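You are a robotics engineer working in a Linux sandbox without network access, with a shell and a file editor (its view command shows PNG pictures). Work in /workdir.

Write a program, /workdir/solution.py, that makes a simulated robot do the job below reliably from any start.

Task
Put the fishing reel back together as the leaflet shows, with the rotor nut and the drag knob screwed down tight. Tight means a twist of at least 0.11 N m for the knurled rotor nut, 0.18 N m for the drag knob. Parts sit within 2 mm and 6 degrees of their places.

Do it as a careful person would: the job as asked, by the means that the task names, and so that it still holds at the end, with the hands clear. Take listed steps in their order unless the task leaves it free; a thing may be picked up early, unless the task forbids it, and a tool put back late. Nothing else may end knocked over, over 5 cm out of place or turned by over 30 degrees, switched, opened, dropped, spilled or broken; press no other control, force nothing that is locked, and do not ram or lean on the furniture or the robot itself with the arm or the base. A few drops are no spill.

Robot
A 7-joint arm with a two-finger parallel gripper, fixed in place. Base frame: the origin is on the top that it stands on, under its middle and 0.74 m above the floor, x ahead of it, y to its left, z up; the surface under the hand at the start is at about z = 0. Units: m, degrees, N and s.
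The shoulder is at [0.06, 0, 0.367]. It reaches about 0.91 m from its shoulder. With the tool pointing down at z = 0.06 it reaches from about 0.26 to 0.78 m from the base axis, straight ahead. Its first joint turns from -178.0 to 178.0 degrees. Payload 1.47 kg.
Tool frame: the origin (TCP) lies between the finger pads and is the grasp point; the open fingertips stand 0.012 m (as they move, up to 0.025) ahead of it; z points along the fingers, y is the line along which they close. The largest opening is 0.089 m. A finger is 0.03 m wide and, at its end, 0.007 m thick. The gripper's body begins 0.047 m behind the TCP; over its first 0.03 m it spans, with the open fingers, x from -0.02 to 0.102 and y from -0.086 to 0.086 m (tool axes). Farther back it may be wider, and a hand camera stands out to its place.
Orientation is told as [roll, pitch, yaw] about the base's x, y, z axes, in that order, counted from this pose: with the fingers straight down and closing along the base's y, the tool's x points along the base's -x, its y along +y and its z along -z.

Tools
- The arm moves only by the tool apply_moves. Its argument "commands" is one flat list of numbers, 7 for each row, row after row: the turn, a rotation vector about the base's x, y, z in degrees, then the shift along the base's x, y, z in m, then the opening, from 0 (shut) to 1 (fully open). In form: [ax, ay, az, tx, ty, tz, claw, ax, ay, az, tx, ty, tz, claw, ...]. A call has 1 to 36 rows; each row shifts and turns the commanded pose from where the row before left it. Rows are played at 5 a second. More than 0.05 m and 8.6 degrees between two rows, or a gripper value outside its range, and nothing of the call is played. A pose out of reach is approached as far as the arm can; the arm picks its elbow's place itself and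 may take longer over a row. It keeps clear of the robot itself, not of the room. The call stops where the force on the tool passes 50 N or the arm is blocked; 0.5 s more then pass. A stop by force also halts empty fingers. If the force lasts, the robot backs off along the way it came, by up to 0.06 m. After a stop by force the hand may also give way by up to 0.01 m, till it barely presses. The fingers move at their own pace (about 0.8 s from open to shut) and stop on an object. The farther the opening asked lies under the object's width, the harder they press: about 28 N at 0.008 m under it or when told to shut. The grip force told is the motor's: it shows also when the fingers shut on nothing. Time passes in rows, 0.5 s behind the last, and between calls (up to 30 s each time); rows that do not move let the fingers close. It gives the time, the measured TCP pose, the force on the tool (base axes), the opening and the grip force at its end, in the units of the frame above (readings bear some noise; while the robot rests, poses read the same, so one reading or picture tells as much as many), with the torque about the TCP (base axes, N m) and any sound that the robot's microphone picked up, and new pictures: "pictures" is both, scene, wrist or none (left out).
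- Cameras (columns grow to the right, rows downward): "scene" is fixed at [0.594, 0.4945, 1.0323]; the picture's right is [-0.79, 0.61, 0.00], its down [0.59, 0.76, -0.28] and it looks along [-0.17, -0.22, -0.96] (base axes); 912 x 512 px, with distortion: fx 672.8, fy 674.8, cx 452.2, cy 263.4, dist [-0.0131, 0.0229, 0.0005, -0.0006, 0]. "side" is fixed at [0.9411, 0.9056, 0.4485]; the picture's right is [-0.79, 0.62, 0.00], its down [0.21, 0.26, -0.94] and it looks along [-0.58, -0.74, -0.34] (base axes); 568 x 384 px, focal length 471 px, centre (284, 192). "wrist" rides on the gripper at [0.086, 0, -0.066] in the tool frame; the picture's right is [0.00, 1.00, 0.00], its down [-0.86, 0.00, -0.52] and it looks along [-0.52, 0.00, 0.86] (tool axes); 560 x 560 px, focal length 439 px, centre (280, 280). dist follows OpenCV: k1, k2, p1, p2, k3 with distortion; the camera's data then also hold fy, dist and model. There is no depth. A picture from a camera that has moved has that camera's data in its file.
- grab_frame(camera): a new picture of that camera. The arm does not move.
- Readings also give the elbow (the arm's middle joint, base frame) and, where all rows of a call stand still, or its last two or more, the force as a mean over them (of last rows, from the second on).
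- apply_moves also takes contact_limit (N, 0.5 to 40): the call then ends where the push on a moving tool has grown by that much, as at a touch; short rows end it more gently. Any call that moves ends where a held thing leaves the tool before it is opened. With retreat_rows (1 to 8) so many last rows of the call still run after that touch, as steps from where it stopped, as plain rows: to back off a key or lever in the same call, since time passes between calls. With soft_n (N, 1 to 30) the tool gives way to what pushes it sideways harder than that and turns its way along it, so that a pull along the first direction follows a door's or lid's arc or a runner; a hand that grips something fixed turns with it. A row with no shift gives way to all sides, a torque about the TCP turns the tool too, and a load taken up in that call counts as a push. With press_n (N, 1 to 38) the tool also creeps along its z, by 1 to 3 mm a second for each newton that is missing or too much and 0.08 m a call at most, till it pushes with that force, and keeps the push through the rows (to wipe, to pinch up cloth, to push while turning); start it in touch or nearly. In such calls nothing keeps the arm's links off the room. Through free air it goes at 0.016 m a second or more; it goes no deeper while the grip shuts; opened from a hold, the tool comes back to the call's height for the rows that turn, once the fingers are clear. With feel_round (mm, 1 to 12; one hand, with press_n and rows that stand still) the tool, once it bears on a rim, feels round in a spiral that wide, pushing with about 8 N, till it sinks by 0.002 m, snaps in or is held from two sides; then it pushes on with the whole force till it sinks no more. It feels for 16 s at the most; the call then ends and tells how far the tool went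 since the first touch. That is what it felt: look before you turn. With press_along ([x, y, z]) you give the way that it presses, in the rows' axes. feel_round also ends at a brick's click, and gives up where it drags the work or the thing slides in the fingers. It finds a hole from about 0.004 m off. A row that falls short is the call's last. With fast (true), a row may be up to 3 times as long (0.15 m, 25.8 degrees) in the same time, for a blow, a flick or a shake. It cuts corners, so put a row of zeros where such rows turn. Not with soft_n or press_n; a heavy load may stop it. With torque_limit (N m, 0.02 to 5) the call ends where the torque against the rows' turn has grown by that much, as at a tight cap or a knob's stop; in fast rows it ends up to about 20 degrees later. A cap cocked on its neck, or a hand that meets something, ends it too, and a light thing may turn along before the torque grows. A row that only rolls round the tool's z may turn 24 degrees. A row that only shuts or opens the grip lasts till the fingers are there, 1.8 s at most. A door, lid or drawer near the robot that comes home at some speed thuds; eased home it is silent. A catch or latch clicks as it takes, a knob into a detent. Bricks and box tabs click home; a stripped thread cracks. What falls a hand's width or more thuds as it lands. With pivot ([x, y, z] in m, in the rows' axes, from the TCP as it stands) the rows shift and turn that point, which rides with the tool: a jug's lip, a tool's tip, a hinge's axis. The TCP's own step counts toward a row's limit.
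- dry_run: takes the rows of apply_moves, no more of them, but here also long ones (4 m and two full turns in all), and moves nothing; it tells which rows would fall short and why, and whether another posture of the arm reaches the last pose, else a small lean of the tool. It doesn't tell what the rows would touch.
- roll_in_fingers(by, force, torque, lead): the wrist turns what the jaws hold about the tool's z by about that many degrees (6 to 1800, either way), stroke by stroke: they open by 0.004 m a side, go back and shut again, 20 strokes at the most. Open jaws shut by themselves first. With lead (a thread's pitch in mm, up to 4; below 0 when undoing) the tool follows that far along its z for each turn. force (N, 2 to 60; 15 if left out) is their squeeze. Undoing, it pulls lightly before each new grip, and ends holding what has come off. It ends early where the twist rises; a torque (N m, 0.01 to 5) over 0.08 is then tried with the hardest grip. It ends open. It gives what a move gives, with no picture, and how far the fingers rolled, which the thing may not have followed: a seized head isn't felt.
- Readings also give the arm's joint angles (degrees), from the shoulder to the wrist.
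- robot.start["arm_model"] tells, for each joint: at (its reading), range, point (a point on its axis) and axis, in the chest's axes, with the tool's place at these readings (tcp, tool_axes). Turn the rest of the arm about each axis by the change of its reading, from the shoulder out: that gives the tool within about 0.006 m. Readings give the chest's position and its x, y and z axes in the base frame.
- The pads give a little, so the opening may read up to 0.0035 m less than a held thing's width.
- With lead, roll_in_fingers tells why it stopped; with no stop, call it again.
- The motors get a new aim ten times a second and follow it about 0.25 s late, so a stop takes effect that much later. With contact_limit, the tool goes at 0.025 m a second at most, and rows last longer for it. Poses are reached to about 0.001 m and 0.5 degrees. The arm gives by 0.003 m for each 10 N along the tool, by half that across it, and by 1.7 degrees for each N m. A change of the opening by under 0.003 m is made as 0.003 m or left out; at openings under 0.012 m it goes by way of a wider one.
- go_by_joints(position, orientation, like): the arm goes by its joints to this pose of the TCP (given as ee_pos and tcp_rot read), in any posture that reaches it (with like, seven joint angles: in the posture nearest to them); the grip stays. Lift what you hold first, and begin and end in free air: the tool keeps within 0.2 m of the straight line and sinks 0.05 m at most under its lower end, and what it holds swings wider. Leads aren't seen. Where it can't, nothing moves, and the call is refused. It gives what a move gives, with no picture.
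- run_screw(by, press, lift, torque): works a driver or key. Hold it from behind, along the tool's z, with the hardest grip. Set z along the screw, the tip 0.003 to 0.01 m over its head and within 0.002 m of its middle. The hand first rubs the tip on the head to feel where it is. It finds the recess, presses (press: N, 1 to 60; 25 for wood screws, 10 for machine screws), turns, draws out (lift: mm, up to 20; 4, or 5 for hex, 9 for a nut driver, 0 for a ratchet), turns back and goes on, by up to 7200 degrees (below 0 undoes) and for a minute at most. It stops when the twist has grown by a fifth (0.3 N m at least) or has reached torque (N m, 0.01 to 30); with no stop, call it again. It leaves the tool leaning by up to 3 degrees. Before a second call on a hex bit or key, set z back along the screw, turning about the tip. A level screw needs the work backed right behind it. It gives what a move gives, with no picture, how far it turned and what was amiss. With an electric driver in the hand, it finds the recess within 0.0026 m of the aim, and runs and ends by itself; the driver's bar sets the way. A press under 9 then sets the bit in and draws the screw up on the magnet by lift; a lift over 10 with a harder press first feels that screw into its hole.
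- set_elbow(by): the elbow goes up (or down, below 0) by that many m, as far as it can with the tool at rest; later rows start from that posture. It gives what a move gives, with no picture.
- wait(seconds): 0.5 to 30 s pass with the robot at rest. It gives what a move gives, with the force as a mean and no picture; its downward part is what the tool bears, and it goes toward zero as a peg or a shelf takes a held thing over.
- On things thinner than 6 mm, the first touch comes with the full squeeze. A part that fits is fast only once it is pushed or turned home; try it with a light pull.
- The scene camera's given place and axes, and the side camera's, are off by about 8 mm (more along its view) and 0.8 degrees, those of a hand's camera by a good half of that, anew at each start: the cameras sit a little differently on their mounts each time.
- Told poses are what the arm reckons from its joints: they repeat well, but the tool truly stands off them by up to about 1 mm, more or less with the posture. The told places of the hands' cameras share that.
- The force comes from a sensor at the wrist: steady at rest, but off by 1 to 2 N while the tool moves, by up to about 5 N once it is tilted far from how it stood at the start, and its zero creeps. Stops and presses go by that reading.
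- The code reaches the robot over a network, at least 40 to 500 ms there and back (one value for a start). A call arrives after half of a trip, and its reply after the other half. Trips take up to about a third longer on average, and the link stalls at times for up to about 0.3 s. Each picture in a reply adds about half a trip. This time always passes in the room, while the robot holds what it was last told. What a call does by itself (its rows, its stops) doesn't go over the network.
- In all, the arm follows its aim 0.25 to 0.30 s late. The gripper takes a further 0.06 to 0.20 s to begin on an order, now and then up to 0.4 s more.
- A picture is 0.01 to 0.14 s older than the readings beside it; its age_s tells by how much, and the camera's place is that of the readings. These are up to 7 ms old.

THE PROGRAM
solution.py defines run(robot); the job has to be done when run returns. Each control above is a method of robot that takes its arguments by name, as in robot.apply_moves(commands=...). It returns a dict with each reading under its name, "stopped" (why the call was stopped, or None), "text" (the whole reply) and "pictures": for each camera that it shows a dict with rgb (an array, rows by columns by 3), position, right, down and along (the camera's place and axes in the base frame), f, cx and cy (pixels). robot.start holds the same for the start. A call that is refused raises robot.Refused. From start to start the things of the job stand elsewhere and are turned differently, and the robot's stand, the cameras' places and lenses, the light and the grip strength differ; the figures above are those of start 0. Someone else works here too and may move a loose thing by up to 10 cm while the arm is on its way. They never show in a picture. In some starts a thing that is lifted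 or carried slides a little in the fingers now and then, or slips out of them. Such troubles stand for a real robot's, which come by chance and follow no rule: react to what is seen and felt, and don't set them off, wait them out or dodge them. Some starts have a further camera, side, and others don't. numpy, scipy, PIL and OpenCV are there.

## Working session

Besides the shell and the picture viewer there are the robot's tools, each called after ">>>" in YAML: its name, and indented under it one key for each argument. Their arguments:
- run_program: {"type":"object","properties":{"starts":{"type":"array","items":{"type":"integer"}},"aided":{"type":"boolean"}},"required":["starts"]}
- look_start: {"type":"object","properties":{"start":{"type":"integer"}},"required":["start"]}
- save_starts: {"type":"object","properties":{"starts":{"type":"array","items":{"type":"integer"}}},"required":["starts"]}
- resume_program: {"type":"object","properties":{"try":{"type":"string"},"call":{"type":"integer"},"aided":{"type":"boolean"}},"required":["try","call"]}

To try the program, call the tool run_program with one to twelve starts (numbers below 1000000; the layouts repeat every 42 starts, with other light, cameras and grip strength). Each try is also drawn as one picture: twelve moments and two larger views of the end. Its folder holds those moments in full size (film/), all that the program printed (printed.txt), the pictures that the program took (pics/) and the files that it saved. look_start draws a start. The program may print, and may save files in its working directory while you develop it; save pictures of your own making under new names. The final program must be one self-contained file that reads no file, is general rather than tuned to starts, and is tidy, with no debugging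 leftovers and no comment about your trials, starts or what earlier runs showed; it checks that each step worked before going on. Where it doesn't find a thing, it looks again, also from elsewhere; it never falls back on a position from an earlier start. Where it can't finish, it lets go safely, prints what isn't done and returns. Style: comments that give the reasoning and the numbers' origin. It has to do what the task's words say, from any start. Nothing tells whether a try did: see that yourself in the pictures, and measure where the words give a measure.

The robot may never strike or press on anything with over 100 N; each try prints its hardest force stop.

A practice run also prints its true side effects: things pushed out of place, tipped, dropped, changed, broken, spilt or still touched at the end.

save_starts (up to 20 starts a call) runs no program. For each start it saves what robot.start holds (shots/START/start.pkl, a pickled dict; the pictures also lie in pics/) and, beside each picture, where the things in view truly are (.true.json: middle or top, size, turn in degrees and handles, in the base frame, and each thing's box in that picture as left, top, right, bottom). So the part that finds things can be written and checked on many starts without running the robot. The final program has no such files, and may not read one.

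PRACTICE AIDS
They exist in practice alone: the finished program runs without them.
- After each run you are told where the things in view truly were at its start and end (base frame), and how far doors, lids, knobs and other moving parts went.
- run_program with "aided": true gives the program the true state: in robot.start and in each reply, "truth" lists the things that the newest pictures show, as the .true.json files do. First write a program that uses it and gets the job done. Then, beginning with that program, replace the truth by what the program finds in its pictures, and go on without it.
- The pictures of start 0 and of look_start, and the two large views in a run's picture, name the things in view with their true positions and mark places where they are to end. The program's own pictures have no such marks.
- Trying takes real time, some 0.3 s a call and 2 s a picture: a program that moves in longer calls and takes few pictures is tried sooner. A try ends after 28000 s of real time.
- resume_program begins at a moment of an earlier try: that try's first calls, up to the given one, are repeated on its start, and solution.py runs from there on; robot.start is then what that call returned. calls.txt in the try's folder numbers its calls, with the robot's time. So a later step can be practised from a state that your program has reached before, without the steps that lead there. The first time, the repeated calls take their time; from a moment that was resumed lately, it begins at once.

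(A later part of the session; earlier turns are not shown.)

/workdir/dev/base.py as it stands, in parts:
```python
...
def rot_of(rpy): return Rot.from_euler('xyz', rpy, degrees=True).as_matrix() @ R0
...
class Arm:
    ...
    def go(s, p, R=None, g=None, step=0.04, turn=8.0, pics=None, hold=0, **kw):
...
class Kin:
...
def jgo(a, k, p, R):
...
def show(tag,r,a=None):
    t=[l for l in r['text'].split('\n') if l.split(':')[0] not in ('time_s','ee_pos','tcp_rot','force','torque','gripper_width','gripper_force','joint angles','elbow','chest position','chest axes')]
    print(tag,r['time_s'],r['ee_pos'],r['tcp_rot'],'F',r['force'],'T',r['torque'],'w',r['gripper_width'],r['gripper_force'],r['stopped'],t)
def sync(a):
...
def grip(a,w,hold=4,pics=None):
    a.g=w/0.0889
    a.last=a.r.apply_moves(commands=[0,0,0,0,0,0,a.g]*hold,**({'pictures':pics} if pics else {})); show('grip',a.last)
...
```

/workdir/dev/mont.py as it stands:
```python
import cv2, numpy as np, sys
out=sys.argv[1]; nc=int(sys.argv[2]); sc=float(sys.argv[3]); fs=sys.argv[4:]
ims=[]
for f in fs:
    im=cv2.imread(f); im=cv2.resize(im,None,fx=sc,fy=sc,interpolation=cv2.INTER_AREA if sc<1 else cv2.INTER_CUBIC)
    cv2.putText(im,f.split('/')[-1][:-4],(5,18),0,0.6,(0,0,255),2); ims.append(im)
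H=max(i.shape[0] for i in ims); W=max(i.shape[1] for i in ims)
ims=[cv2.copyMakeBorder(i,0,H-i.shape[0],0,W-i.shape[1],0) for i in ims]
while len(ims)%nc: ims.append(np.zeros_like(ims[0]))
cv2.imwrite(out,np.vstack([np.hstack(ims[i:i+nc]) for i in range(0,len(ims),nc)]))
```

```bash
cd /workdir && d=$(ls -d runs/* | tail -1); cat $d/printed.txt | cut -c1-330; tail -3 $d/calls.txt; python3 dev/mont.py dev/m.png 4 0.8 $(ls $d/pics/*wrist.png | tail -n +2)
```

```text
jgo [ 38.  25.  -0. 106.  -0.  49.  47.] 0.0 [37.6, 25.2, 0.7, 105.3, -0.4, 49.7, 47.1] 3.5 [ 0.      0.0006 -0.0005] None
  err [-0.4  0.   0. ] [ 0.08 -0.11 -0.06]
  err [-0.3 -0.  -0.3] [ 0.08 -0.11 -0.06]
  err [0.  0.1 0. ] [-0.37  0.26 -0.06]
  err [ 1.  -0.1  0.3] [-0.02 -0.1  -0.  ]
  err [-0.4 -0.   0.3] [-0.02 -0.1  -0.  ]
grip 12.1 [0.4995, 0.3449, 0.0361] [-0.4, 0.2, 171.3] F [-0.6, -0.1, 1.7] T [-0.06, 0.0, 0.0] w 0.0823 27.8 None ['mean force: [-0.29, -0.09, 0.78]', "joints allow a turn about the tool's z of: [160.0, -260.0]"]
up 14.5 [0.4989, 0.3448, 0.2209] [-0.4, 0.1, 171.3] F [-0.2, 0.1, -0.4] T [-0.03, -0.04, 0.01] w 0.0823 27.4 None ['mean force: [-0.48, 0.01, -0.02]', "joints allow a turn about the tool's z of: [160.0, -260.0]"]
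  err [ 0.3 -0.1 -0.9] [-0.34  0.25  0.15]
  err [-0.7  0.3  0.6] [ 0.02 -0.1   0.25]
  err [-0.  -0.6 -0.4] [ 0.02 -0.1  -0.25]
over 20.6 [0.4874, 0.1841, 0.2004] [-0.1, 0.0, -80.7] F [-0.2, 0.1, -0.2] T [-0.02, -0.04, 0.0] w 0.0823 27.8 None ["joints allow a turn about the tool's z of: [250.0, -100.0]"]
rel 25.4 [0.4872, 0.1841, 0.1283] [-0.2, 0.0, -80.7] F [-0.9, 0.0, 0.6] T [-0.03, -0.03, 0.01] w 0.0823 28.2 stopped in row 20: the force on the tool changed by as much as was asked; the commanded pose now lies on the row's line, as far along as the tool got ["joints allow a turn about the tool's z of: [290.0, -140.0]", "stopped
rel 26.9 [0.4872, 0.1841, 0.1283] [-0.1, 0.0, -80.7] F [-0.5, 0.0, 0.4] T [-0.05, -0.01, 0.02] w 0.0823 28.3 None ['mean force: [-0.56, -0.05, 0.51]', "joints allow a turn about the tool's z of: [290.0, -140.0]"]
grip 28.6 [0.4872, 0.1841, 0.1283] [-0.1, 0.0, -80.7] F [-0.3, 0.3, 0.1] T [-0.05, -0.04, 0.02] w 0.0889 0.1 None ['mean force: [-0.27, 0.21, 0.12]', "joints allow a turn about the tool's z of: [290.0, -140.0]"]
  err [-0.3  0.6  0.1] [ 0.2 -0.1 -0. ]
  err [-0.3  0.8 -0.3] [ 0.2 -0.1 -0. ]
  err [-0.2 -0.9 -0.2] [-0.2  0.2 -0. ]
rel 40.9 [0.57, 0.1081, 0.0329] [-0.1, 0.2, -180.0] F [-0.2, 0.3, 0.5] T [-0.07, -0.01, 0.01] w 0.0331 0.1 stopped in row 11: the force on the tool changed by as much as was asked; the commanded pose now lies on the row's line, as far along as the tool got ["joints allow a turn about the tool's z of: [200.0, -230.0]", "stopped i
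rel 42.2 [0.57, 0.1081, 0.0329] [-0.2, 0.2, -180.0] F [0.0, 0.2, 0.3] T [-0.04, 0.0, 0.01] w 0.0331 0.1 None ['mean force: [-0.26, 0.21, 0.45]', "joints allow a turn about the tool's z of: [200.0, -230.0]"]
rel 43.1 [0.5698, 0.1079, 0.035] [-0.2, 0.2, -180.0] F [-0.1, 0.0, 0.0] T [-0.01, -0.02, 0.01] w 0.0331 0.1 None ["joints allow a turn about the tool's z of: [200.0, -230.0]"]
grip 45.1 [0.5704, 0.108, 0.0361] [-0.1, 0.3, -180.0] F [0.3, 0.0, 2.4] T [-0.04, -0.04, 0.0] w 0.0121 0.0 None ['mean force: [0.15, -0.02, 1.96]', "joints allow a turn about the tool's z of: [200.0, -230.0]"]
  err [ 0.9 -1.   0.2] [-0.11  0.08 -0.05]
  err [-0.1  0.4  0.2] [ 0.34 -0.25 -0.05]
  err [-0.5 -0.2  0.2] [-0.11  0.08  0.05]
over 53.3 [0.4878, 0.1837, 0.1848] [0.1, 0.1, -81.0] F [-0.1, 0.1, -0.1] T [-0.02, -0.01, 0.0] w 0.0121 0.0 None ["joints allow a turn about the tool's z of: [260.0, -140.0]"]
rel 58.4 [0.487, 0.1839, 0.1291] [0.1, 0.1, -81.0] F [0.0, -0.2, 0.0] T [0.0, 0.0, 0.01] w 0.0121 0.1 stopped in row 20: the force on the tool changed by as much as was asked; the commanded pose now lies on the row's line, as far along as the tool got ["joints allow a turn about the tool's z of: [290.0, -140.0]", "stopped in row
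rel 59.8 [0.487, 0.184, 0.1291] [0.1, 0.1, -81.0] F [0.0, -0.1, -0.1] T [0.01, 0.01, 0.01] w 0.0121 0.0 None ['mean force: [-0.07, -0.13, -0.09]', "joints allow a turn about the tool's z of: [290.0, -140.0]"]
27 53.3 s apply_moves
28 58.4 s apply_moves
29 59.8 s apply_moves
```

View /workdir/dev/m.png

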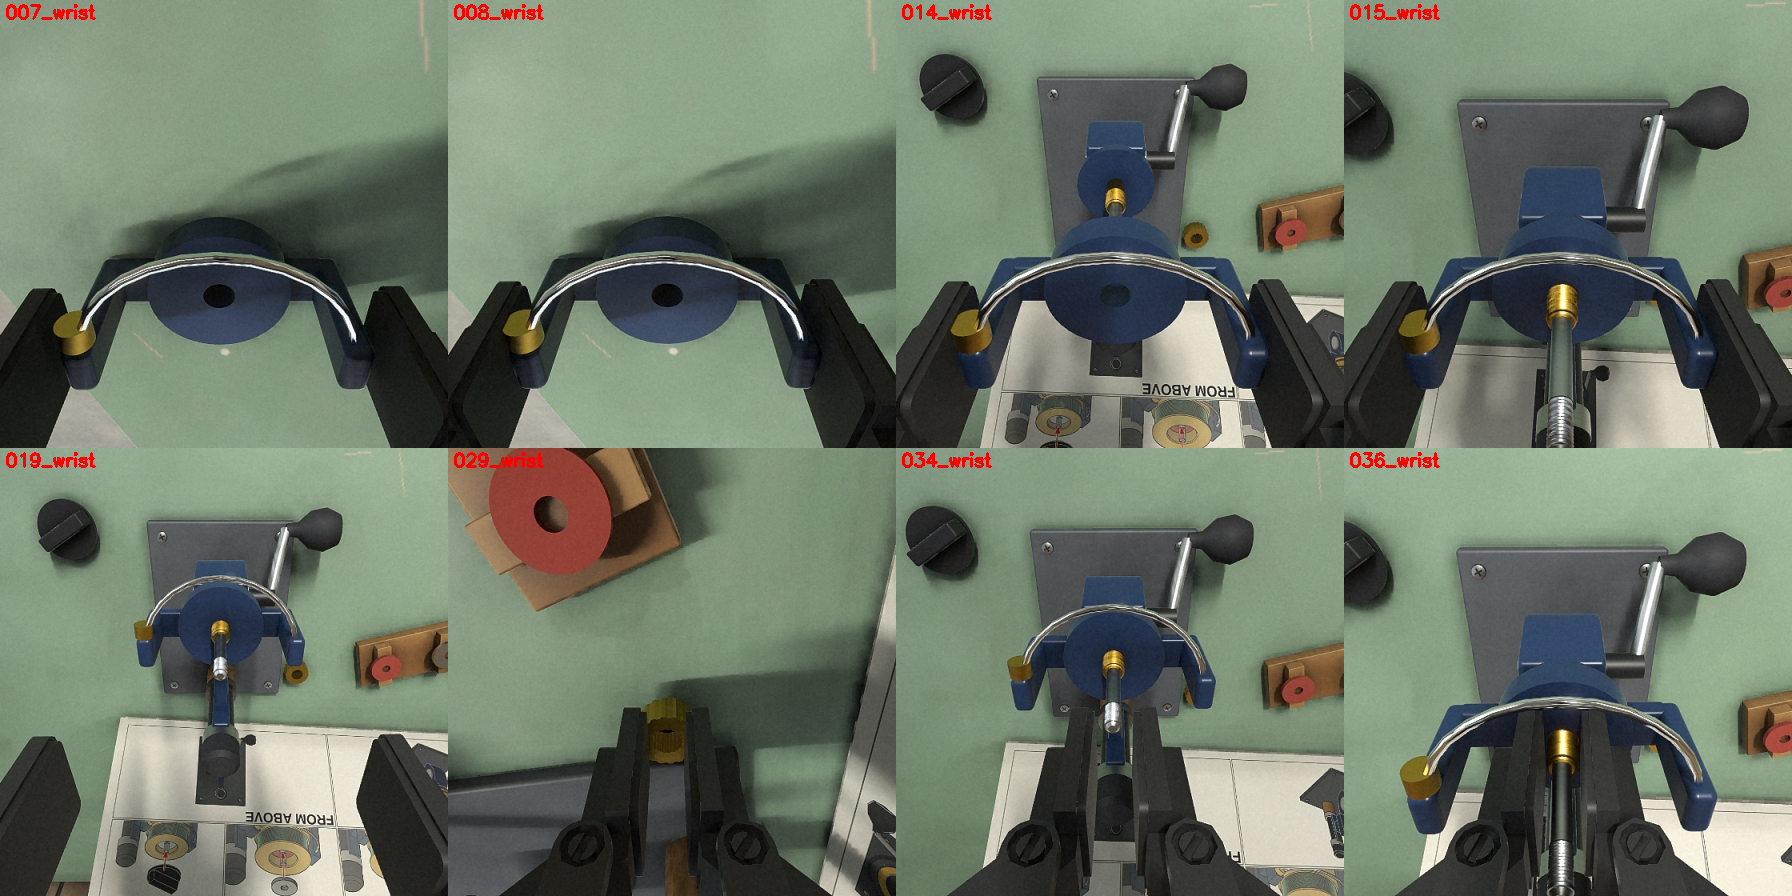

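```bash
cd /workdir && grep -n "" runs/008_start0/calls.txt | sed -n 14,20p; python3 - <<'E'
import re
s=open('/workdir/dev/base.py').read()
s=s.replace("r['stopped'],t)","(r['stopped'] or '')[:70],[l[:200] for l in t if not l.startswith(('joints allow','stopped in'))])")
open('/workdir/dev/base.py','w').write(s)
E
cat > dev/e1.py <<'E'
def run(robot):
    a = Arm(robot); k = Kin(robot.start); a.g=1.0
    a.go(S+[0,0,0.2],hold=2)
    base=np.array(a.last['ee_pos']); c=np.zeros(3)
    def st(d,hold=1,n=1,**kw):
        nonlocal c
        c=c+d
        r=robot.apply_moves(commands=[0,0,0]+[x/1000/n for x in d]+[1.0] if n==1 and not hold else ([0,0,0]+[x/1000/n for x in d]+[1.0])*n+[0,0,0,0,0,0,1.0]*hold,**kw)
        print(c.round(1),((np.array(r['ee_pos'])-base)*1000-c).round(1),r['tcp_rot'],r['joint angles'],r['force'])
    for i in range(3): st([0,0,0])
    for d in ([0.3,0,0],[-0.3,0,0],[0,0.3,0],[0,-0.3,0]):
        for i in range(5): st(d)
    for i in range(6): st([0,0,-2])
    for i in range(3): st([0,0,4])
    for i in range(3): st([0,0,-5],n=3,contact_limit=3)
    st([0,0,15],hold=10); st([0,0,0],hold=10)
    print(robot.wait(seconds=3)['ee_pos']-base)
E
cat dev/base.py dev/e1.py > solution.py
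```

```text
14:14 28.6 s apply_moves
15:15 30.4 s apply_moves
16:16 33.8 s apply_moves
17:17 35.8 s apply_moves
18:18 36.9 s apply_moves
19:19 38.0 s apply_moves
20:20 40.9 s apply_moves
```

>>> resume_program:
  try: "runs/008_start0"
  call: 16
  aided: true

```text
start 0: the program ran to its end; ended at 86 s after 39 calls; force stops 0; side effects: none; picture: runs/009_start0/film.png
truly, at the start (base frame, m): reel rotor middle [0.507, 0.344, 0.021], turned 81.0 degrees; click gear middle [0.675, 0.376, 0.004], turned 101.0 degrees; reel spool middle [0.138, 0.258, 0.023], turned -60.0 degrees; fiber drag washer middle [0.642, 0.132, 0.02], turned -156.0 degrees; steel drag washer middle [0.69, 0.153, 0.02], turned -156.0 degrees; knurled rotor nut middle [0.57, 0.108, 0.006], turned -123.0 degrees; drag knob middle [0.37, 0.201, 0.011], turned 40.0 degrees; leaflet middle [0.627, -0.05, 0.133], turned -175.0 degrees
truly, at the end (base frame, m): reel rotor middle [0.486, 0.192, 0.113], turned -171.0 degrees; click gear middle [0.675, 0.376, 0.004], turned 101.0 degrees; reel spool middle [0.138, 0.258, 0.023], turned -60.0 degrees; fiber drag washer middle [0.642, 0.132, 0.02], turned -156.0 degrees; steel drag washer middle [0.69, 0.153, 0.02], turned -156.0 degrees; knurled rotor nut middle [0.57, 0.108, 0.006], turned -123.0 degrees; drag knob middle [0.37, 0.201, 0.011], turned 40.0 degrees; washer rest middle [0.666, 0.142, 0.009], turned -156.0 degrees; leaflet middle [0.627, -0.05, 0.133], turned -175.0 degrees
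6, 42.8, 23.8] [0.0, 0.3, 0.2]
[-0.   0.9  0. ] [-0.1 -1.  -0.2] [0.2, -0.2, 179.9] [21.3, 9.7, 2.0, 127.8, -0.6, 42.8, 23.8] [0.1, 0.3, 0.1]
[-0.   1.2  0. ] [ 0.   0.  -0.2] [0.2, -0.2, 179.9] [21.4, 9.8, 2.1, 127.7, -0.7, 42.8, 24.0] [0.1, 0.1, 0.2]
[-0.   1.5  0. ] [ 0.  -0.3 -0.2] [0.2, -0.2, 179.9] [21.4, 9.8, 2.1, 127.7, -0.7, 42.8, 24.0] [-0.1, -0.1, 0.1]
[-0.   1.2  0. ] [ 0.  -0.1 -0.2] [0.2, -0.2, 179.9] [21.4, 9.8, 2.1, 127.7, -0.7, 42.8, 24.0] [-0.1, 0.0, 0.3]
[-0.   0.9  0. ] [ 0.   0.3 -0.2] [0.2, -0.2, 179.9] [21.4, 9.8, 2.1, 127.7, -0.7, 42.8, 24.0] [0.0, 0.1, 0.2]
[-0.   0.6  0. ] [ 0.  -0.7 -0.2] [0.2, -0.2, 179.9] [21.3, 9.7, 2.0, 127.8, -0.6, 42.8, 23.8] [-0.2, 0.0, -0.1]
[-0.   0.3  0. ] [ 0.  -0.3 -0.2] [0.2, -0.2, 179.9] [21.3, 9.7, 2.0, 127.8, -0.6, 42.8, 23.8] [-0.2, 0.1, 0.0]
[-0. -0.  0.] [ 0.   0.  -0.2] [0.2, -0.2, 179.9] [21.3, 9.7, 2.0, 127.8, -0.6, 42.8, 23.8] [0.0, -0.1, -0.2]
[-0. -0. -2.] [-0.1  0.1 -0.3] [0.2, -0.2, 179.9] [21.3, 9.9, 2.0, 127.9, -0.7, 42.4, 23.8] [-0.5, 0.2, -0.1]
[-0. -0. -4.] [-0.3 -0.3 -0.5] [0.2, -0.2, 179.9] [21.3, 10.2, 2.0, 128.0, -0.7, 42.1, 23.8] [-0.1, 0.0, -0.2]
[-0. -0. -6.] [ 0.1 -0.3 -0.7] [0.2, -0.2, 179.9] [21.3, 10.5, 2.0, 128.0, -0.7, 41.8, 23.9] [0.0, -0.2, 0.0]
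[-0. -0. -8.] [ 0.1  0.1 -0.6] [0.2, -0.2, 179.9] [21.3, 10.7, 2.0, 128.1, -0.7, 41.5, 23.9] [-0.3, 0.0, -0.2]
[ -0.  -0. -10.] [ 0.3 -0.1  0.4] [0.2, -0.2, 179.9] [21.3, 10.8, 2.0, 128.1, -0.7, 41.3, 23.9] [-0.2, 0.0, 0.2]
[ -0.  -0. -12.] [-0.1 -0.7  0.3] [0.2, -0.2, 179.9] [21.2, 11.0, 2.0, 128.3, -0.7, 40.9, 23.8] [-0.1, 0.1, -0.2]
[-0. -0. -8.] [ 0.2 -0.1  0.1] [0.2, -0.2, 179.9] [21.2, 10.6, 2.0, 128.1, -0.7, 41.6, 23.9] [-0.2, 0.1, 0.0]
[-0. -0. -4.] [0.  0.  0.2] [0.2, -0.2, 179.9] [21.2, 10.1, 2.0, 128.0, -0.7, 42.2, 23.8] [-0.1, 0.0, 0.0]
[-0. -0.  0.] [-0.4 -0.3  0.3] [0.2, -0.2, 179.9] [21.2, 9.5, 2.1, 127.9, -0.6, 42.8, 23.8] [0.0, 0.3, -0.2]
[-0. -0. -5.] [-0.4 -0.2 -0.7] [0.2, -0.2, 179.9] [21.2, 10.3, 2.1, 128.1, -0.7, 42.0, 23.9] [-0.1, 0.3, 0.0]
[ -0.  -0. -10.] [-0.1 -0.1 -0.1] [0.2, -0.2, 179.9] [21.2, 10.8, 2.1, 128.2, -0.7, 41.2, 23.9] [-0.1, 0.1, -0.2]
[ -0.  -0. -15.] [ 0.2  0.  -0.5] [0.2, -0.2, 179.9] [21.2, 11.5, 2.0, 128.3, -0.8, 40.4, 23.9] [-0.1, 0.0, -0.1]
[-0. -0.  0.] [ 0.  -0.3  0. ] [0.2, -0.2, 179.9] [21.1, 9.7, 2.1, 127.8, -0.7, 42.8, 23.8] [0.1, -0.2, 0.1]
[-0. -0.  0.] [ 0.  -0.3  0. ] [0.2, -0.2, 179.9] [21.1, 9.7, 2.1, 127.8, -0.7, 42.8, 23.8] [0.2, 0.0, 0.0]
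[ 0.     -0.0003  0.    ]
```

```bash
cd /workdir && d=$(ls -d runs/* | tail -1); echo $d; head -30 $d/printed.txt | cut -c1-330
```

```text
runs/009_start0
[0. 0. 0.] [ 0.2 -0.1  0. ] [0.2, -0.2, 179.9] [21.3, 9.7, 2.0, 127.8, -0.6, 42.8, 23.8] [-0.2, 0.2, -0.1]
[0. 0. 0.] [ 0.2 -0.1  0. ] [0.2, -0.2, 179.9] [21.3, 9.7, 2.0, 127.8, -0.6, 42.8, 23.8] [-0.1, 0.2, 0.1]
[0. 0. 0.] [ 0.2 -0.1  0. ] [0.2, -0.2, 179.9] [21.3, 9.7, 2.0, 127.8, -0.6, 42.8, 23.8] [-0.1, -0.1, 0.0]
[0.3 0.  0. ] [-0.1 -0.1  0. ] [0.2, -0.2, 179.9] [21.3, 9.7, 2.0, 127.8, -0.6, 42.8, 23.8] [0.0, 0.0, -0.1]
[0.6 0.  0. ] [ 0.2 -0.7 -0.2] [0.2, -0.2, 179.9] [21.2, 9.8, 1.9, 127.7, -0.6, 42.8, 23.7] [-0.1, 0.0, -0.1]
[0.9 0.  0. ] [-0.1 -0.6 -0.2] [0.2, -0.2, 179.9] [21.2, 9.8, 2.0, 127.7, -0.6, 42.8, 23.7] [0.0, -0.1, 0.0]
[1.2 0.  0. ] [-0.4 -0.6 -0.2] [0.2, -0.2, 179.9] [21.2, 9.8, 2.0, 127.7, -0.6, 42.8, 23.7] [0.0, -0.1, -0.2]
[1.5 0.  0. ] [-0.2  0.2 -0.2] [0.2, -0.2, 179.9] [21.3, 9.9, 2.0, 127.5, -0.6, 42.9, 23.8] [0.2, -0.2, -0.2]
[1.2 0.  0. ] [ 0.1  0.1 -0.1] [0.2, -0.2, 179.9] [21.2, 9.9, 2.0, 127.5, -0.6, 42.9, 23.8] [0.1, -0.2, -0.2]
[0.9 0.  0. ] [-0.1 -0.8 -0.2] [0.2, -0.2, 179.9] [21.2, 9.8, 2.0, 127.7, -0.6, 42.8, 23.7] [0.0, -0.1, -0.1]
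[0.6 0.  0. ] [ 0.2 -0.7 -0.2] [0.2, -0.2, 179.9] [21.2, 9.8, 2.0, 127.7, -0.6, 42.8, 23.7] [-0.1, 0.1, -0.1]
[0.3 0.  0. ] [ 0.5 -0.7 -0.3] [0.2, -0.2, 179.9] [21.2, 9.8, 2.0, 127.7, -0.6, 42.8, 23.7] [-0.1, 0.0, -0.1]
[-0.  0.  0.] [-0.2 -0.1 -0.1] [0.2, -0.2, 179.9] [21.3, 9.7, 2.0, 127.8, -0.6, 42.8, 23.8] [0.0, 0.1, 0.3]
[-0.   0.3  0. ] [-0.1 -0.4 -0.2] [0.2, -0.2, 179.9] [21.3, 9.7, 2.0, 127.8, -0.6, 42.8, 23.8] [-0.1, 0.2, 0.2]
[-0.   0.6  0. ] [-0.1 -0.8 -0.2] [0.2, -0.2, 179.9] [21.3, 9.7, 2.0, 127.8, -0.6, 42.8, 23.8] [0.0, 0.3, 0.2]
[-0.   0.9  0. ] [-0.1 -1.  -0.2] [0.2, -0.2, 179.9] [21.3, 9.7, 2.0, 127.8, -0.6, 42.8, 23.8] [0.1, 0.3, 0.1]
[-0.   1.2  0. ] [ 0.   0.  -0.2] [0.2, -0.2, 179.9] [21.4, 9.8, 2.1, 127.7, -0.7, 42.8, 24.0] [0.1, 0.1, 0.2]
[-0.   1.5  0. ] [ 0.  -0.3 -0.2] [0.2, -0.2, 179.9] [21.4, 9.8, 2.1, 127.7, -0.7, 42.8, 24.0] [-0.1, -0.1, 0.1]
[-0.   1.2  0. ] [ 0.  -0.1 -0.2] [0.2, -0.2, 179.9] [21.4, 9.8, 2.1, 127.7, -0.7, 42.8, 24.0] [-0.1, 0.0, 0.3]
[-0.   0.9  0. ] [ 0.   0.3 -0.2] [0.2, -0.2, 179.9] [21.4, 9.8, 2.1, 127.7, -0.7, 42.8, 24.0] [0.0, 0.1, 0.2]
[-0.   0.6  0. ] [ 0.  -0.7 -0.2] [0.2, -0.2, 179.9] [21.3, 9.7, 2.0, 127.8, -0.6, 42.8, 23.8] [-0.2, 0.0, -0.1]
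[-0.   0.3  0. ] [ 0.  -0.3 -0.2] [0.2, -0.2, 179.9] [21.3, 9.7, 2.0, 127.8, -0.6, 42.8, 23.8] [-0.2, 0.1, 0.0]
[-0. -0.  0.] [ 0.   0.  -0.2] [0.2, -0.2, 179.9] [21.3, 9.7, 2.0, 127.8, -0.6, 42.8, 23.8] [0.0, -0.1, -0.2]
[-0. -0. -2.] [-0.1  0.1 -0.3] [0.2, -0.2, 179.9] [21.3, 9.9, 2.0, 127.9, -0.7, 42.4, 23.8] [-0.5, 0.2, -0.1]
[-0. -0. -4.] [-0.3 -0.3 -0.5] [0.2, -0.2, 179.9] [21.3, 10.2, 2.0, 128.0, -0.7, 42.1, 23.8] [-0.1, 0.0, -0.2]
[-0. -0. -6.] [ 0.1 -0.3 -0.7] [0.2, -0.2, 179.9] [21.3, 10.5, 2.0, 128.0, -0.7, 41.8, 23.9] [0.0, -0.2, 0.0]
[-0. -0. -8.] [ 0.1  0.1 -0.6] [0.2, -0.2, 179.9] [21.3, 10.7, 2.0, 128.1, -0.7, 41.5, 23.9] [-0.3, 0.0, -0.2]
[ -0.  -0. -10.] [ 0.3 -0.1  0.4] [0.2, -0.2, 179.9] [21.3, 10.8, 2.0, 128.1, -0.7, 41.3, 23.9] [-0.2, 0.0, 0.2]
[ -0.  -0. -12.] [-0.1 -0.7  0.3] [0.2, -0.2, 179.9] [21.2, 11.0, 2.0, 128.3, -0.7, 40.9, 23.8] [-0.1, 0.1, -0.2]
[-0. -0. -8.] [ 0.2 -0.1  0.1] [0.2, -0.2, 179.9] [21.2, 10.6, 2.0, 128.1, -0.7, 41.6, 23.9] [-0.2, 0.1, 0.0]
```

```bash
cd /workdir
cat >> dev/base.py <<'E'
def rel(a,d,n=1,hold=0,rot=(0,0,0),tag='rel',**kw):
    a.last=a.r.apply_moves(commands=[float(x) for x in list(np.array(rot)/n)+list(np.array(d)/n)+[a.g]]*n+[0,0,0,0,0,0,a.g]*hold,**kw); show(tag,a.last)
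    d=np.array(d,float)
    if (a.last['stopped'] or 'press_n' in kw):
        a.p=np.array([a.p[0],a.p[1],a.last['ee_pos'][2]]); a.R=rot_of([0,0,a.last['tcp_rot'][2]]) if rot[2] else a.R
    else: a.p=a.p+d; a.R=Rot.from_rotvec(rot,degrees=True).as_matrix()@a.R
def tr(r,n): print([ (t['centre'],t['yaw'],t['tilt'],t['foot_top_z']) for t in r.get('truth',[]) if n in t['name']])
E
cat > dev/e1.py <<'E'
def run(robot):
    a = Arm(robot); k = Kin(robot.start); a.g=0.031/0.0889
    R=rot_of([0,0,189]); off=R@np.array([0.005,0,0]); N=np.array([0.56996,0.1074,0])+off
    jgo(a,k,N+[0,0,0.2],R)
    a.go(N+[0,0,0.045],hold=2,pics='wrist')
    rel(a,[0,0,-0.025],n=12,contact_limit=3); rel(a,[0,0,0.002]); 
    grip(a,0.012,pics='wrist')
    a.go(N+[0,0,0.22],hold=3)
    R=rot_of([0,0,-80.95]); off=R@np.array([0.005,0,0])
    a.go(S+off+[0,0,0.19],R,hold=2,pics='wrist'); show('over',a.last)
    rel(a,[0,0,-0.07],n=25,contact_limit=3,pictures='wrist'); tr(a.last,'nut')
    grip(a,0.029,pics='wrist'); tr(a.last,'nut')
    a.go(S+[0,0,a.p[2]],hold=1); grip(a,0.012,pics='wrist'); tr(a.last,'nut')
    for i in range(3):
        r=robot.roll_in_fingers(by=720,force=15,torque=0.16,lead=1.0); show('roll',r); print(r['text'][-500:]); tr(robot.grab_frame(camera='wrist'),'nut')
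E
cat dev/base.py dev/e1.py > solution.py; cat > dev/last.sh <<'E'
cd /workdir; d=$(ls -d runs/* | tail -1); echo $d; cat $d/printed.txt | cut -c1-${1:-400}; tail -1 $d/calls.txt; python3 dev/mont.py dev/m.png 4 0.7 $(ls $d/pics/*wrist.png | tail -n +2)
E
```

```text
(no output)
```

>>> resume_program:
  try: "runs/008_start0"
  call: 16
  aided: true

```text
start 0: the program ran to its end; ended at 199 s after 17 calls; force stops 0; side effects: none; picture: runs/010_start0/film.png
truly, at the start (base frame, m): reel rotor middle [0.507, 0.344, 0.021], turned 81.0 degrees; click gear middle [0.675, 0.376, 0.004], turned 101.0 degrees; reel spool middle [0.138, 0.258, 0.023], turned -60.0 degrees; fiber drag washer middle [0.642, 0.132, 0.02], turned -156.0 degrees; steel drag washer middle [0.69, 0.153, 0.02], turned -156.0 degrees; knurled rotor nut middle [0.57, 0.108, 0.006], turned -123.0 degrees; drag knob middle [0.37, 0.201, 0.011], turned 40.0 degrees; leaflet middle [0.627, -0.05, 0.133], turned -175.0 degrees
truly, at the end (base frame, m): reel rotor middle [0.486, 0.192, 0.113], turned -171.0 degrees; click gear middle [0.675, 0.376, 0.004], turned 101.0 degrees; reel spool middle [0.138, 0.258, 0.023], turned -60.0 degrees; fiber drag washer middle [0.642, 0.132, 0.02], turned -156.0 degrees; steel drag washer middle [0.69, 0.153, 0.02], turned -156.0 degrees; knurled rotor nut middle [0.487, 0.184, 0.11], turned -15.0 degrees; drag knob middle [0.37, 0.201, 0.011], turned 40.0 degrees; washer rest middle [0.666, 0.142, 0.009], turned -156.0 degrees; leaflet middle [0.627, -0.05, 0.133], turned -175.0 degrees
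0.01] w 0.0207 27.3 stopped in row 21: the force on the tool changed by as much as was ask []
[([0.487, 0.184, 0.116], -33.0, 0, [0.11, 0.121])]
grip 55.6 [0.4865, 0.1888, 0.1373] [0.0, -0.1, -81.0] F [-0.2, 0.3, 0.2] T [-0.05, -0.03, 0.0] w 0.0289 0.1  ['mean force: [-0.06, 0.37, 0.15]']
[([0.487, 0.184, 0.116], -33.0, 0, [0.11, 0.121])]
grip 58.8 [0.4873, 0.1837, 0.1369] [0.0, -0.1, -81.0] F [0.3, 0.4, 0.1] T [-0.04, -0.05, 0.0] w 0.0207 22.2  ['mean force: [0.06, 0.43, 0.01]']
[([0.487, 0.184, 0.116], -33.0, 0, [0.11, 0.121])]
roll 99.8 [0.4874, 0.1837, 0.1345] [0.6, 0.0, 98.6] F [-0.1, 0.3, 0.1] T [-0.05, -0.01, 0.01] w 0.032 0.1  ['mean force: [-0.22, 0.36, 0.06]', 'fingers rolled: 720.0', 'strokes: 5']
time_s: 99.8
ee_pos: [0.4874, 0.1837, 0.1345]
tcp_rot: [0.6, 0.0, 98.6]
force: [-0.1, 0.3, 0.1]
mean force: [-0.22, 0.36, 0.06]
torque: [-0.05, -0.01, 0.01]
gripper_width: 0.032
gripper_force: 0.1
joint angles: [42.9, 19.4, -19.3, 128.9, 11.8, 33.8, 96.1]
elbow: [0.178, 0.085, 0.627]
chest position: [0.0, 0.0, 0.367]
chest axes: [[1.0, 0.0, 0.0], [0.0, 1.0, 0.0], [0.0, 0.0, 1.0]]
fingers rolled: 720.0
strokes: 5
[([0.487, 0.184, 0.114], -33.0, 0, [0.108, 0.119])]
roll 149.3 [0.4878, 0.1836, 0.1331] [1.1, -0.2, 98.3] F [-0.1, 0.2, 0.1] T [-0.02, -0.02, 0.01] w 0.032 0.0  ['mean force: [-0.19, 0.37, 0.11]', 'fingers rolled: 720.0', 'strokes: 6']
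time_s: 149.3
ee_pos: [0.4878, 0.1836, 0.1331]
tcp_rot: [1.1, -0.2, 98.3]
force: [-0.1, 0.2, 0.1]
mean force: [-0.19, 0.37, 0.11]
torque: [-0.02, -0.02, 0.01]
gripper_width: 0.032
gripper_force: 0.0
joint angles: [42.3, 19.8, -19.0, 128.4, 12.2, 34.3, 95.9]
elbow: [0.1789, 0.0861, 0.626]
chest position: [0.0, 0.0, 0.367]
chest axes: [[1.0, 0.0, 0.0], [0.0, 1.0, 0.0], [0.0, 0.0, 1.0]]
fingers rolled: 720.0
strokes: 6
[([0.487, 0.184, 0.112], -30.0, 0, [0.106, 0.117])]
roll 198.7 [0.4873, 0.1831, 0.1308] [1.4, -0.2, 97.9] F [-0.3, 0.5, 0.0] T [-0.07, -0.05, 0.01] w 0.0316 0.1  ['mean force: [-0.17, 0.63, -0.17]', 'fingers rolled: 720.0', 'strokes: 6']
time_s: 198.7
ee_pos: [0.4873, 0.1831, 0.1308]
tcp_rot: [1.4, -0.2, 97.9]
force: [-0.3, 0.5, 0.0]
mean force: [-0.17, 0.63, -0.17]
torque: [-0.07, -0.05, 0.01]
gripper_width: 0.0316
gripper_force: 0.1
joint angles: [42.3, 20.2, -19.0, 128.2, 12.5, 34.5, 96.0]
elbow: [0.181, 0.0872, 0.625]
chest position: [0.0, 0.0, 0.367]
chest axes: [[1.0, 0.0, 0.0], [0.0, 1.0, 0.0], [0.0, 0.0, 1.0]]
fingers rolled: 720.0
strokes: 6
[([0.487, 0.184, 0.11], -15.0, 0, [0.104, 0.115])]
```

```bash
bash /workdir/dev/last.sh | head -20
```

```text
runs/010_start0
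jgo [ 12.  20.   0. 114.  -0.  47.   3.] 0.0 [12.8, 19.7, -0.9, 113.6, 0.1, 46.7, 3.1] 34.9 [ 0.0003  0.0002 -0.0003] None
rel 40.0 [0.5749, 0.1082, 0.025] [0.2, 0.0, -171.2] F [-0.1, 0.2, 0.5] T [-0.04, -0.01, 0.01] w 0.03 0.1 stopped in row 11: the force on the tool changed by as much as was ask []
rel 40.9 [0.5748, 0.1081, 0.0269] [0.2, -0.1, -171.2] F [0.1, 0.0, -0.1] T [0.0, 0.01, 0.01] w 0.03 0.0  []
grip 42.9 [0.5748, 0.108, 0.0269] [0.2, 0.0, -171.2] F [0.1, -0.1, -0.1] T [0.01, 0.02, 0.01] w 0.0207 27.9  ['mean force: [-0.04, -0.08, -0.1]']
over 48.8 [0.4865, 0.1882, 0.1899] [0.0, -0.1, -81.0] F [-0.3, 0.4, -0.4] T [-0.05, -0.05, 0.0] w 0.0207 27.5  ['mean force: [-0.3, 0.35, -0.29]']
rel 53.8 [0.4865, 0.1888, 0.1373] [0.0, -0.1, -81.0] F [0.1, 0.7, 0.3] T [-0.04, -0.04, 0.01] w 0.0207 27.3 stopped in row 21: the force on the tool changed by as much as was ask []
[([0.487, 0.184, 0.116], -33.0, 0, [0.11, 0.121])]
grip 55.6 [0.4865, 0.1888, 0.1373] [0.0, -0.1, -81.0] F [-0.2, 0.3, 0.2] T [-0.05, -0.03, 0.0] w 0.0289 0.1  ['mean force: [-0.06, 0.37, 0.15]']
[([0.487, 0.184, 0.116], -33.0, 0, [0.11, 0.121])]
grip 58.8 [0.4873, 0.1837, 0.1369] [0.0, -0.1, -81.0] F [0.3, 0.4, 0.1] T [-0.04, -0.05, 0.0] w 0.0207 22.2  ['mean force: [0.06, 0.43, 0.01]']
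[([0.487, 0.184, 0.116], -33.0, 0, [0.11, 0.121])]
roll 99.8 [0.4874, 0.1837, 0.1345] [0.6, 0.0, 98.6] F [-0.1, 0.3, 0.1] T [-0.05, -0.01, 0.01] w 0.032 0.1  ['mean force: [-0.22, 0.36, 0.06]', 'fingers rolled: 720.0', 'strokes: 5']
time_s: 99.8
ee_pos: [0.4874, 0.1837, 0.1345]
tcp_rot: [0.6, 0.0, 98.6]
force: [-0.1, 0.3, 0.1]
mean force: [-0.22, 0.36, 0.06]
torque: [-0.05, -0.01, 0.01]
gripper_width: 0.032
```

View /workdir/dev/m.png

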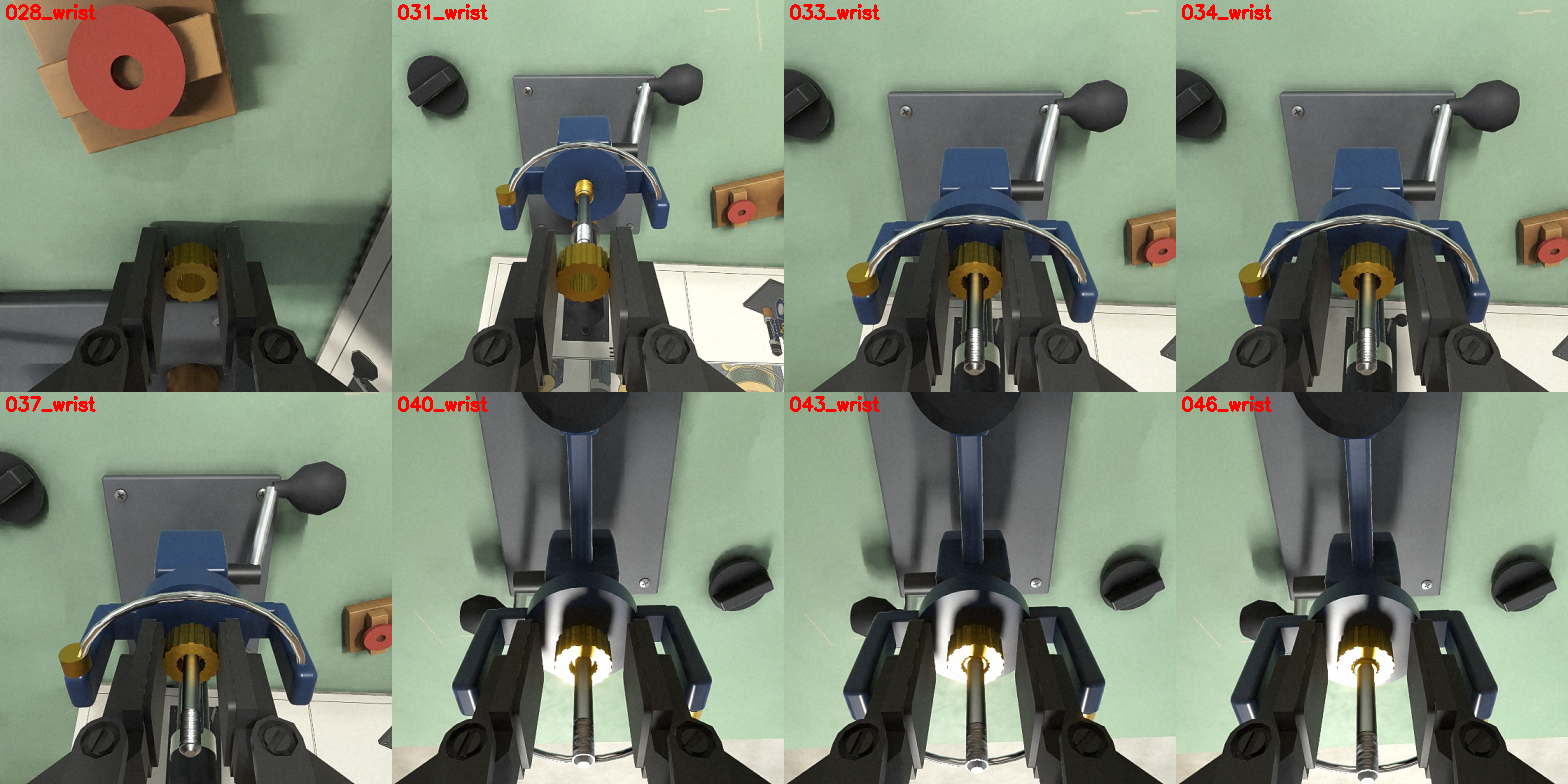

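```bash
cd /workdir && tail -3 runs/010_start0/calls.txt; cat > dev/e1.py <<'E'
def run(robot):
    a = Arm(robot); k = Kin(robot.start); a.g=0.030/0.0889
    a.go(S+[0,0,0.1315],rot_of([0,0,a.last['tcp_rot'][2]]),hold=1)
    rel(a,[0,0,0],n=10,rot=[0,0,200])
    grip(a,0.012)
    for i in range(3): rel(a,[0,0,0],n=5)
    for i in range(20):
        r=robot.apply_moves(commands=[0,0,-8,0,0,0,a.g]+[0,0,0,0,0,0,a.g]*2,pictures='wrist' if i%5==4 else 'none'); print(r['tcp_rot'],r['force'],r['torque'],r['gripper_width'],r['gripper_force'],r['stopped'],[l for l in r['text'].split('\n') if 'sound' in l or 'hear' in l]); 
        if i%5==4: tr(r,'nut'); tr(r,'rotor')
    print(r['text'])
E
cat dev/base.py dev/e1.py > solution.py
```

```text
31 149.5 s grab_frame
32 198.7 s roll_in_fingers
33 198.9 s grab_frame
```

>>> resume_program:
  try: "runs/010_start0"
  call: 32
  aided: true

```text
start 0: the program ran to its end; ended at 246 s after 26 calls; force stops 0; side effects: reel nut is still touched; picture: runs/011_start0/film.png
truly, at the start (base frame, m): reel rotor middle [0.507, 0.344, 0.021], turned 81.0 degrees; click gear middle [0.675, 0.376, 0.004], turned 101.0 degrees; reel spool middle [0.138, 0.258, 0.023], turned -60.0 degrees; fiber drag washer middle [0.642, 0.132, 0.02], turned -156.0 degrees; steel drag washer middle [0.69, 0.153, 0.02], turned -156.0 degrees; knurled rotor nut middle [0.57, 0.108, 0.006], turned -123.0 degrees; drag knob middle [0.37, 0.201, 0.011], turned 40.0 degrees; leaflet middle [0.627, -0.05, 0.133], turned -175.0 degrees
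truly, at the end (base frame, m): reel rotor middle [0.486, 0.192, 0.113], turned -171.0 degrees; click gear middle [0.675, 0.376, 0.004], turned 101.0 degrees; reel spool middle [0.138, 0.258, 0.023], turned -60.0 degrees; fiber drag washer middle [0.642, 0.132, 0.02], turned -156.0 degrees; steel drag washer middle [0.69, 0.153, 0.02], turned -156.0 degrees; knurled rotor nut middle [0.487, 0.184, 0.11], turned -23.0 degrees; drag knob middle [0.37, 0.201, 0.011], turned 40.0 degrees; washer rest middle [0.666, 0.142, 0.009], turned -156.0 degrees; leaflet middle [0.627, -0.05, 0.133], turned -175.0 degrees
, -0.2] [-0.06, -0.05, -0.05] 0.0199 27.6 None []
[-0.1, 0.2, -42.2] [0.0, 0.5, 0.3] [-0.06, 0.0, 0.15] 0.0191 27.9 None []
[-0.2, 0.2, -50.1] [-0.6, 0.7, 0.5] [-0.07, 0.02, 0.34] 0.0199 28.5 None []
[-0.2, 0.0, -58.2] [-0.6, 0.0, 0.4] [-0.09, -0.04, 0.19] 0.0207 27.9 None []
[([0.487, 0.184, 0.11], -23.0, 0, [0.104, 0.115])]
[([0.486, 0.192, 0.113], -171.0, 0, [0.092, 0.135]), ([0.487, 0.184, 0.11], -23.0, 0, [0.104, 0.115])]
[-0.2, 0.1, -66.3] [-0.1, -0.2, -0.3] [-0.07, -0.03, 0.16] 0.0207 28.0 None []
[-0.3, 0.0, -74.4] [0.0, -0.3, 0.2] [-0.09, -0.03, 0.09] 0.0207 28.0 None []
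[-0.3, 0.0, -82.6] [0.4, 0.7, 0.3] [-0.05, 0.01, 0.01] 0.0203 27.8 None []
[-0.2, 0.1, -90.2] [0.0, -0.2, 0.0] [-0.01, -0.03, 0.14] 0.0195 28.1 None []
[-0.1, 0.1, -98.2] [-0.3, -0.1, 0.0] [-0.04, -0.04, 0.27] 0.0203 28.7 None []
[([0.487, 0.184, 0.11], -23.0, 0, [0.104, 0.115])]
[([0.486, 0.192, 0.113], -171.0, 0, [0.092, 0.135]), ([0.487, 0.184, 0.11], -23.0, 0, [0.104, 0.115])]
[-0.1, 0.1, -106.0] [0.2, 0.2, -0.2] [0.02, -0.03, 0.24] 0.0207 28.1 None []
[-0.1, 0.1, -114.2] [0.3, 0.9, 0.0] [-0.04, -0.05, 0.13] 0.0207 28.2 None []
[-0.1, 0.2, -122.4] [-1.6, -0.7, 0.7] [-0.08, -0.01, 0.06] 0.0207 28.1 None []
[-0.2, 0.1, -130.5] [0.7, 2.2, 0.0] [-0.03, -0.06, -0.03] 0.0199 27.7 None []
[-0.2, 0.1, -138.1] [-0.1, 0.6, 0.1] [-0.11, -0.05, 0.31] 0.0195 27.9 None []
[([0.487, 0.184, 0.11], -23.0, 0, [0.104, 0.115])]
[([0.486, 0.192, 0.113], -171.0, 0, [0.092, 0.135]), ([0.487, 0.184, 0.11], -23.0, 0, [0.104, 0.115])]
[-0.2, 0.1, -146.1] [0.1, 0.3, -0.2] [-0.05, -0.01, 0.28] 0.0203 27.8 None []
[-0.2, 0.1, -154.4] [-0.7, 0.4, 0.1] [-0.04, -0.05, 0.18] 0.0207 27.7 None []
[-0.2, 0.0, -162.3] [-2.3, 1.6, 0.3] [-0.02, -0.01, 0.15] 0.0207 27.7 None []
[-0.3, 0.0, -170.6] [0.4, 0.8, -0.1] [-0.02, -0.09, 0.0] 0.0203 27.7 None []
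[-0.3, 0.0, -178.8] [0.0, 0.6, 0.0] [-0.07, 0.02, 0.01] 0.0195 28.0 None []
[([0.487, 0.184, 0.11], -23.0, 0, [0.104, 0.115])]
[([0.486, 0.192, 0.113], -171.0, 0, [0.092, 0.135]), ([0.487, 0.184, 0.11], -23.0, 0, [0.104, 0.115])]
time_s: 246.2
ee_pos: [0.487, 0.1838, 0.1311]
tcp_rot: [-0.3, 0.0, -178.8]
force: [0.0, 0.6, 0.0]
mean force: [-0.09, 0.62, 0.14]
torque: [-0.07, 0.02, 0.01]
gripper_width: 0.0195
gripper_force: 28.0
joint angles: [27.6, 18.5, -4.3, 129.8, 3.1, 31.7, 19.6]
elbow: [0.188, 0.0631, 0.6279]
joints allow a turn about the tool's z of: [190.0, -240.0]
chest position: [0.0, 0.0, 0.367]
chest axes: [[1.0, 0.0, 0.0], [0.0, 1.0, 0.0], [0.0, 0.0, 1.0]]
```

```bash
bash /workdir/dev/last.sh | head -14
```

```text
runs/011_start0
rel 211.3 [0.4874, 0.183, 0.1316] [-0.2, 0.0, -18.4] F [0.0, 0.6, 0.2] T [-0.09, -0.01, 0.01] w 0.0296 0.1  []
grip 213.2 [0.4875, 0.1837, 0.1317] [-0.2, 0.0, -18.6] F [0.8, 2.5, 0.1] T [-0.04, -0.02, 0.02] w 0.0207 23.0  ['mean force: [0.51, 1.76, 0.15]']
rel 215.0 [0.4875, 0.1837, 0.1317] [-0.2, 0.0, -18.6] F [1.0, 2.9, 0.2] T [-0.04, -0.02, 0.02] w 0.0207 23.2  ['mean force: [0.91, 2.85, 0.23]']
rel 216.7 [0.4875, 0.1837, 0.1317] [-0.2, 0.0, -18.6] F [0.8, 3.0, 0.2] T [-0.07, -0.04, 0.03] w 0.0207 23.4  ['mean force: [0.9, 2.88, 0.23]']
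rel 218.5 [0.4875, 0.1837, 0.1317] [-0.2, 0.0, -18.6] F [1.0, 3.0, 0.2] T [-0.05, -0.01, 0.02] w 0.0207 23.0  ['mean force: [0.92, 2.89, 0.23]']
[-0.2, 0.1, -26.4] [-0.3, 1.5, 0.2] [-0.09, -0.06, 0.05] 0.0207 22.7 None []
[-0.1, 0.1, -34.6] [-0.2, 0.6, -0.2] [-0.06, -0.05, -0.05] 0.0199 27.6 None []
[-0.1, 0.2, -42.2] [0.0, 0.5, 0.3] [-0.06, 0.0, 0.15] 0.0191 27.9 None []
[-0.2, 0.2, -50.1] [-0.6, 0.7, 0.5] [-0.07, 0.02, 0.34] 0.0199 28.5 None []
[-0.2, 0.0, -58.2] [-0.6, 0.0, 0.4] [-0.09, -0.04, 0.19] 0.0207 27.9 None []
[([0.487, 0.184, 0.11], -23.0, 0, [0.104, 0.115])]
[([0.486, 0.192, 0.113], -171.0, 0, [0.092, 0.135]), ([0.487, 0.184, 0.11], -23.0, 0, [0.104, 0.115])]
[-0.2, 0.1, -66.3] [-0.1, -0.2, -0.3] [-0.07, -0.03, 0.16] 0.0207 28.0 None []
```

```bash
cd /workdir
tail -1 runs/011_start0/calls.txt; cat > dev/e1.py <<'E'
def run(robot):
    a = Arm(robot); k = Kin(robot.start); grip(a,0.030)
    a.go(S+[0,0,0.2])
    def pick(P,yaw,z,w0,w1):
        R=rot_of([0,0,yaw]); P=np.array([P[0],P[1],0]); grip(a,w0)
        jgo(a,k,P+[0,0,0.14],R)
        a.go(P+[0,0,z],hold=2); show('down',a.last)
        grip(a,w1,pics='wrist')
        a.go(P+[0,0,0.14],hold=1)
    def put(z0,dz,w,name,yaw=-80.95):
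        jgo(a,k,S+[0,0,z0+0.02],rot_of([0,0,yaw]))
        a.go(S+[0,0,z0],hold=2,pics='wrist'); show('over',a.last)
        rel(a,[0,0,-dz],n=int(dz/0.002),contact_limit=5,pictures='wrist'); tr(a.last,name)
        grip(a,w); a.go(S+[0,0,0.21],hold=2,pics='wrist'); tr(a.last,name)
    pick([0.67423,0.37536],211,0.027,0.034,0.01); put(0.187,0.06,0.03,'gear')
    pick([0.13786,0.25802],253,0.04,0.075,0.04); put(0.2,0.07,0.075,'spool',yaw=189)
E
cat dev/base.py dev/e1.py > solution.py
```

```text
58 246.2 s apply_moves
```

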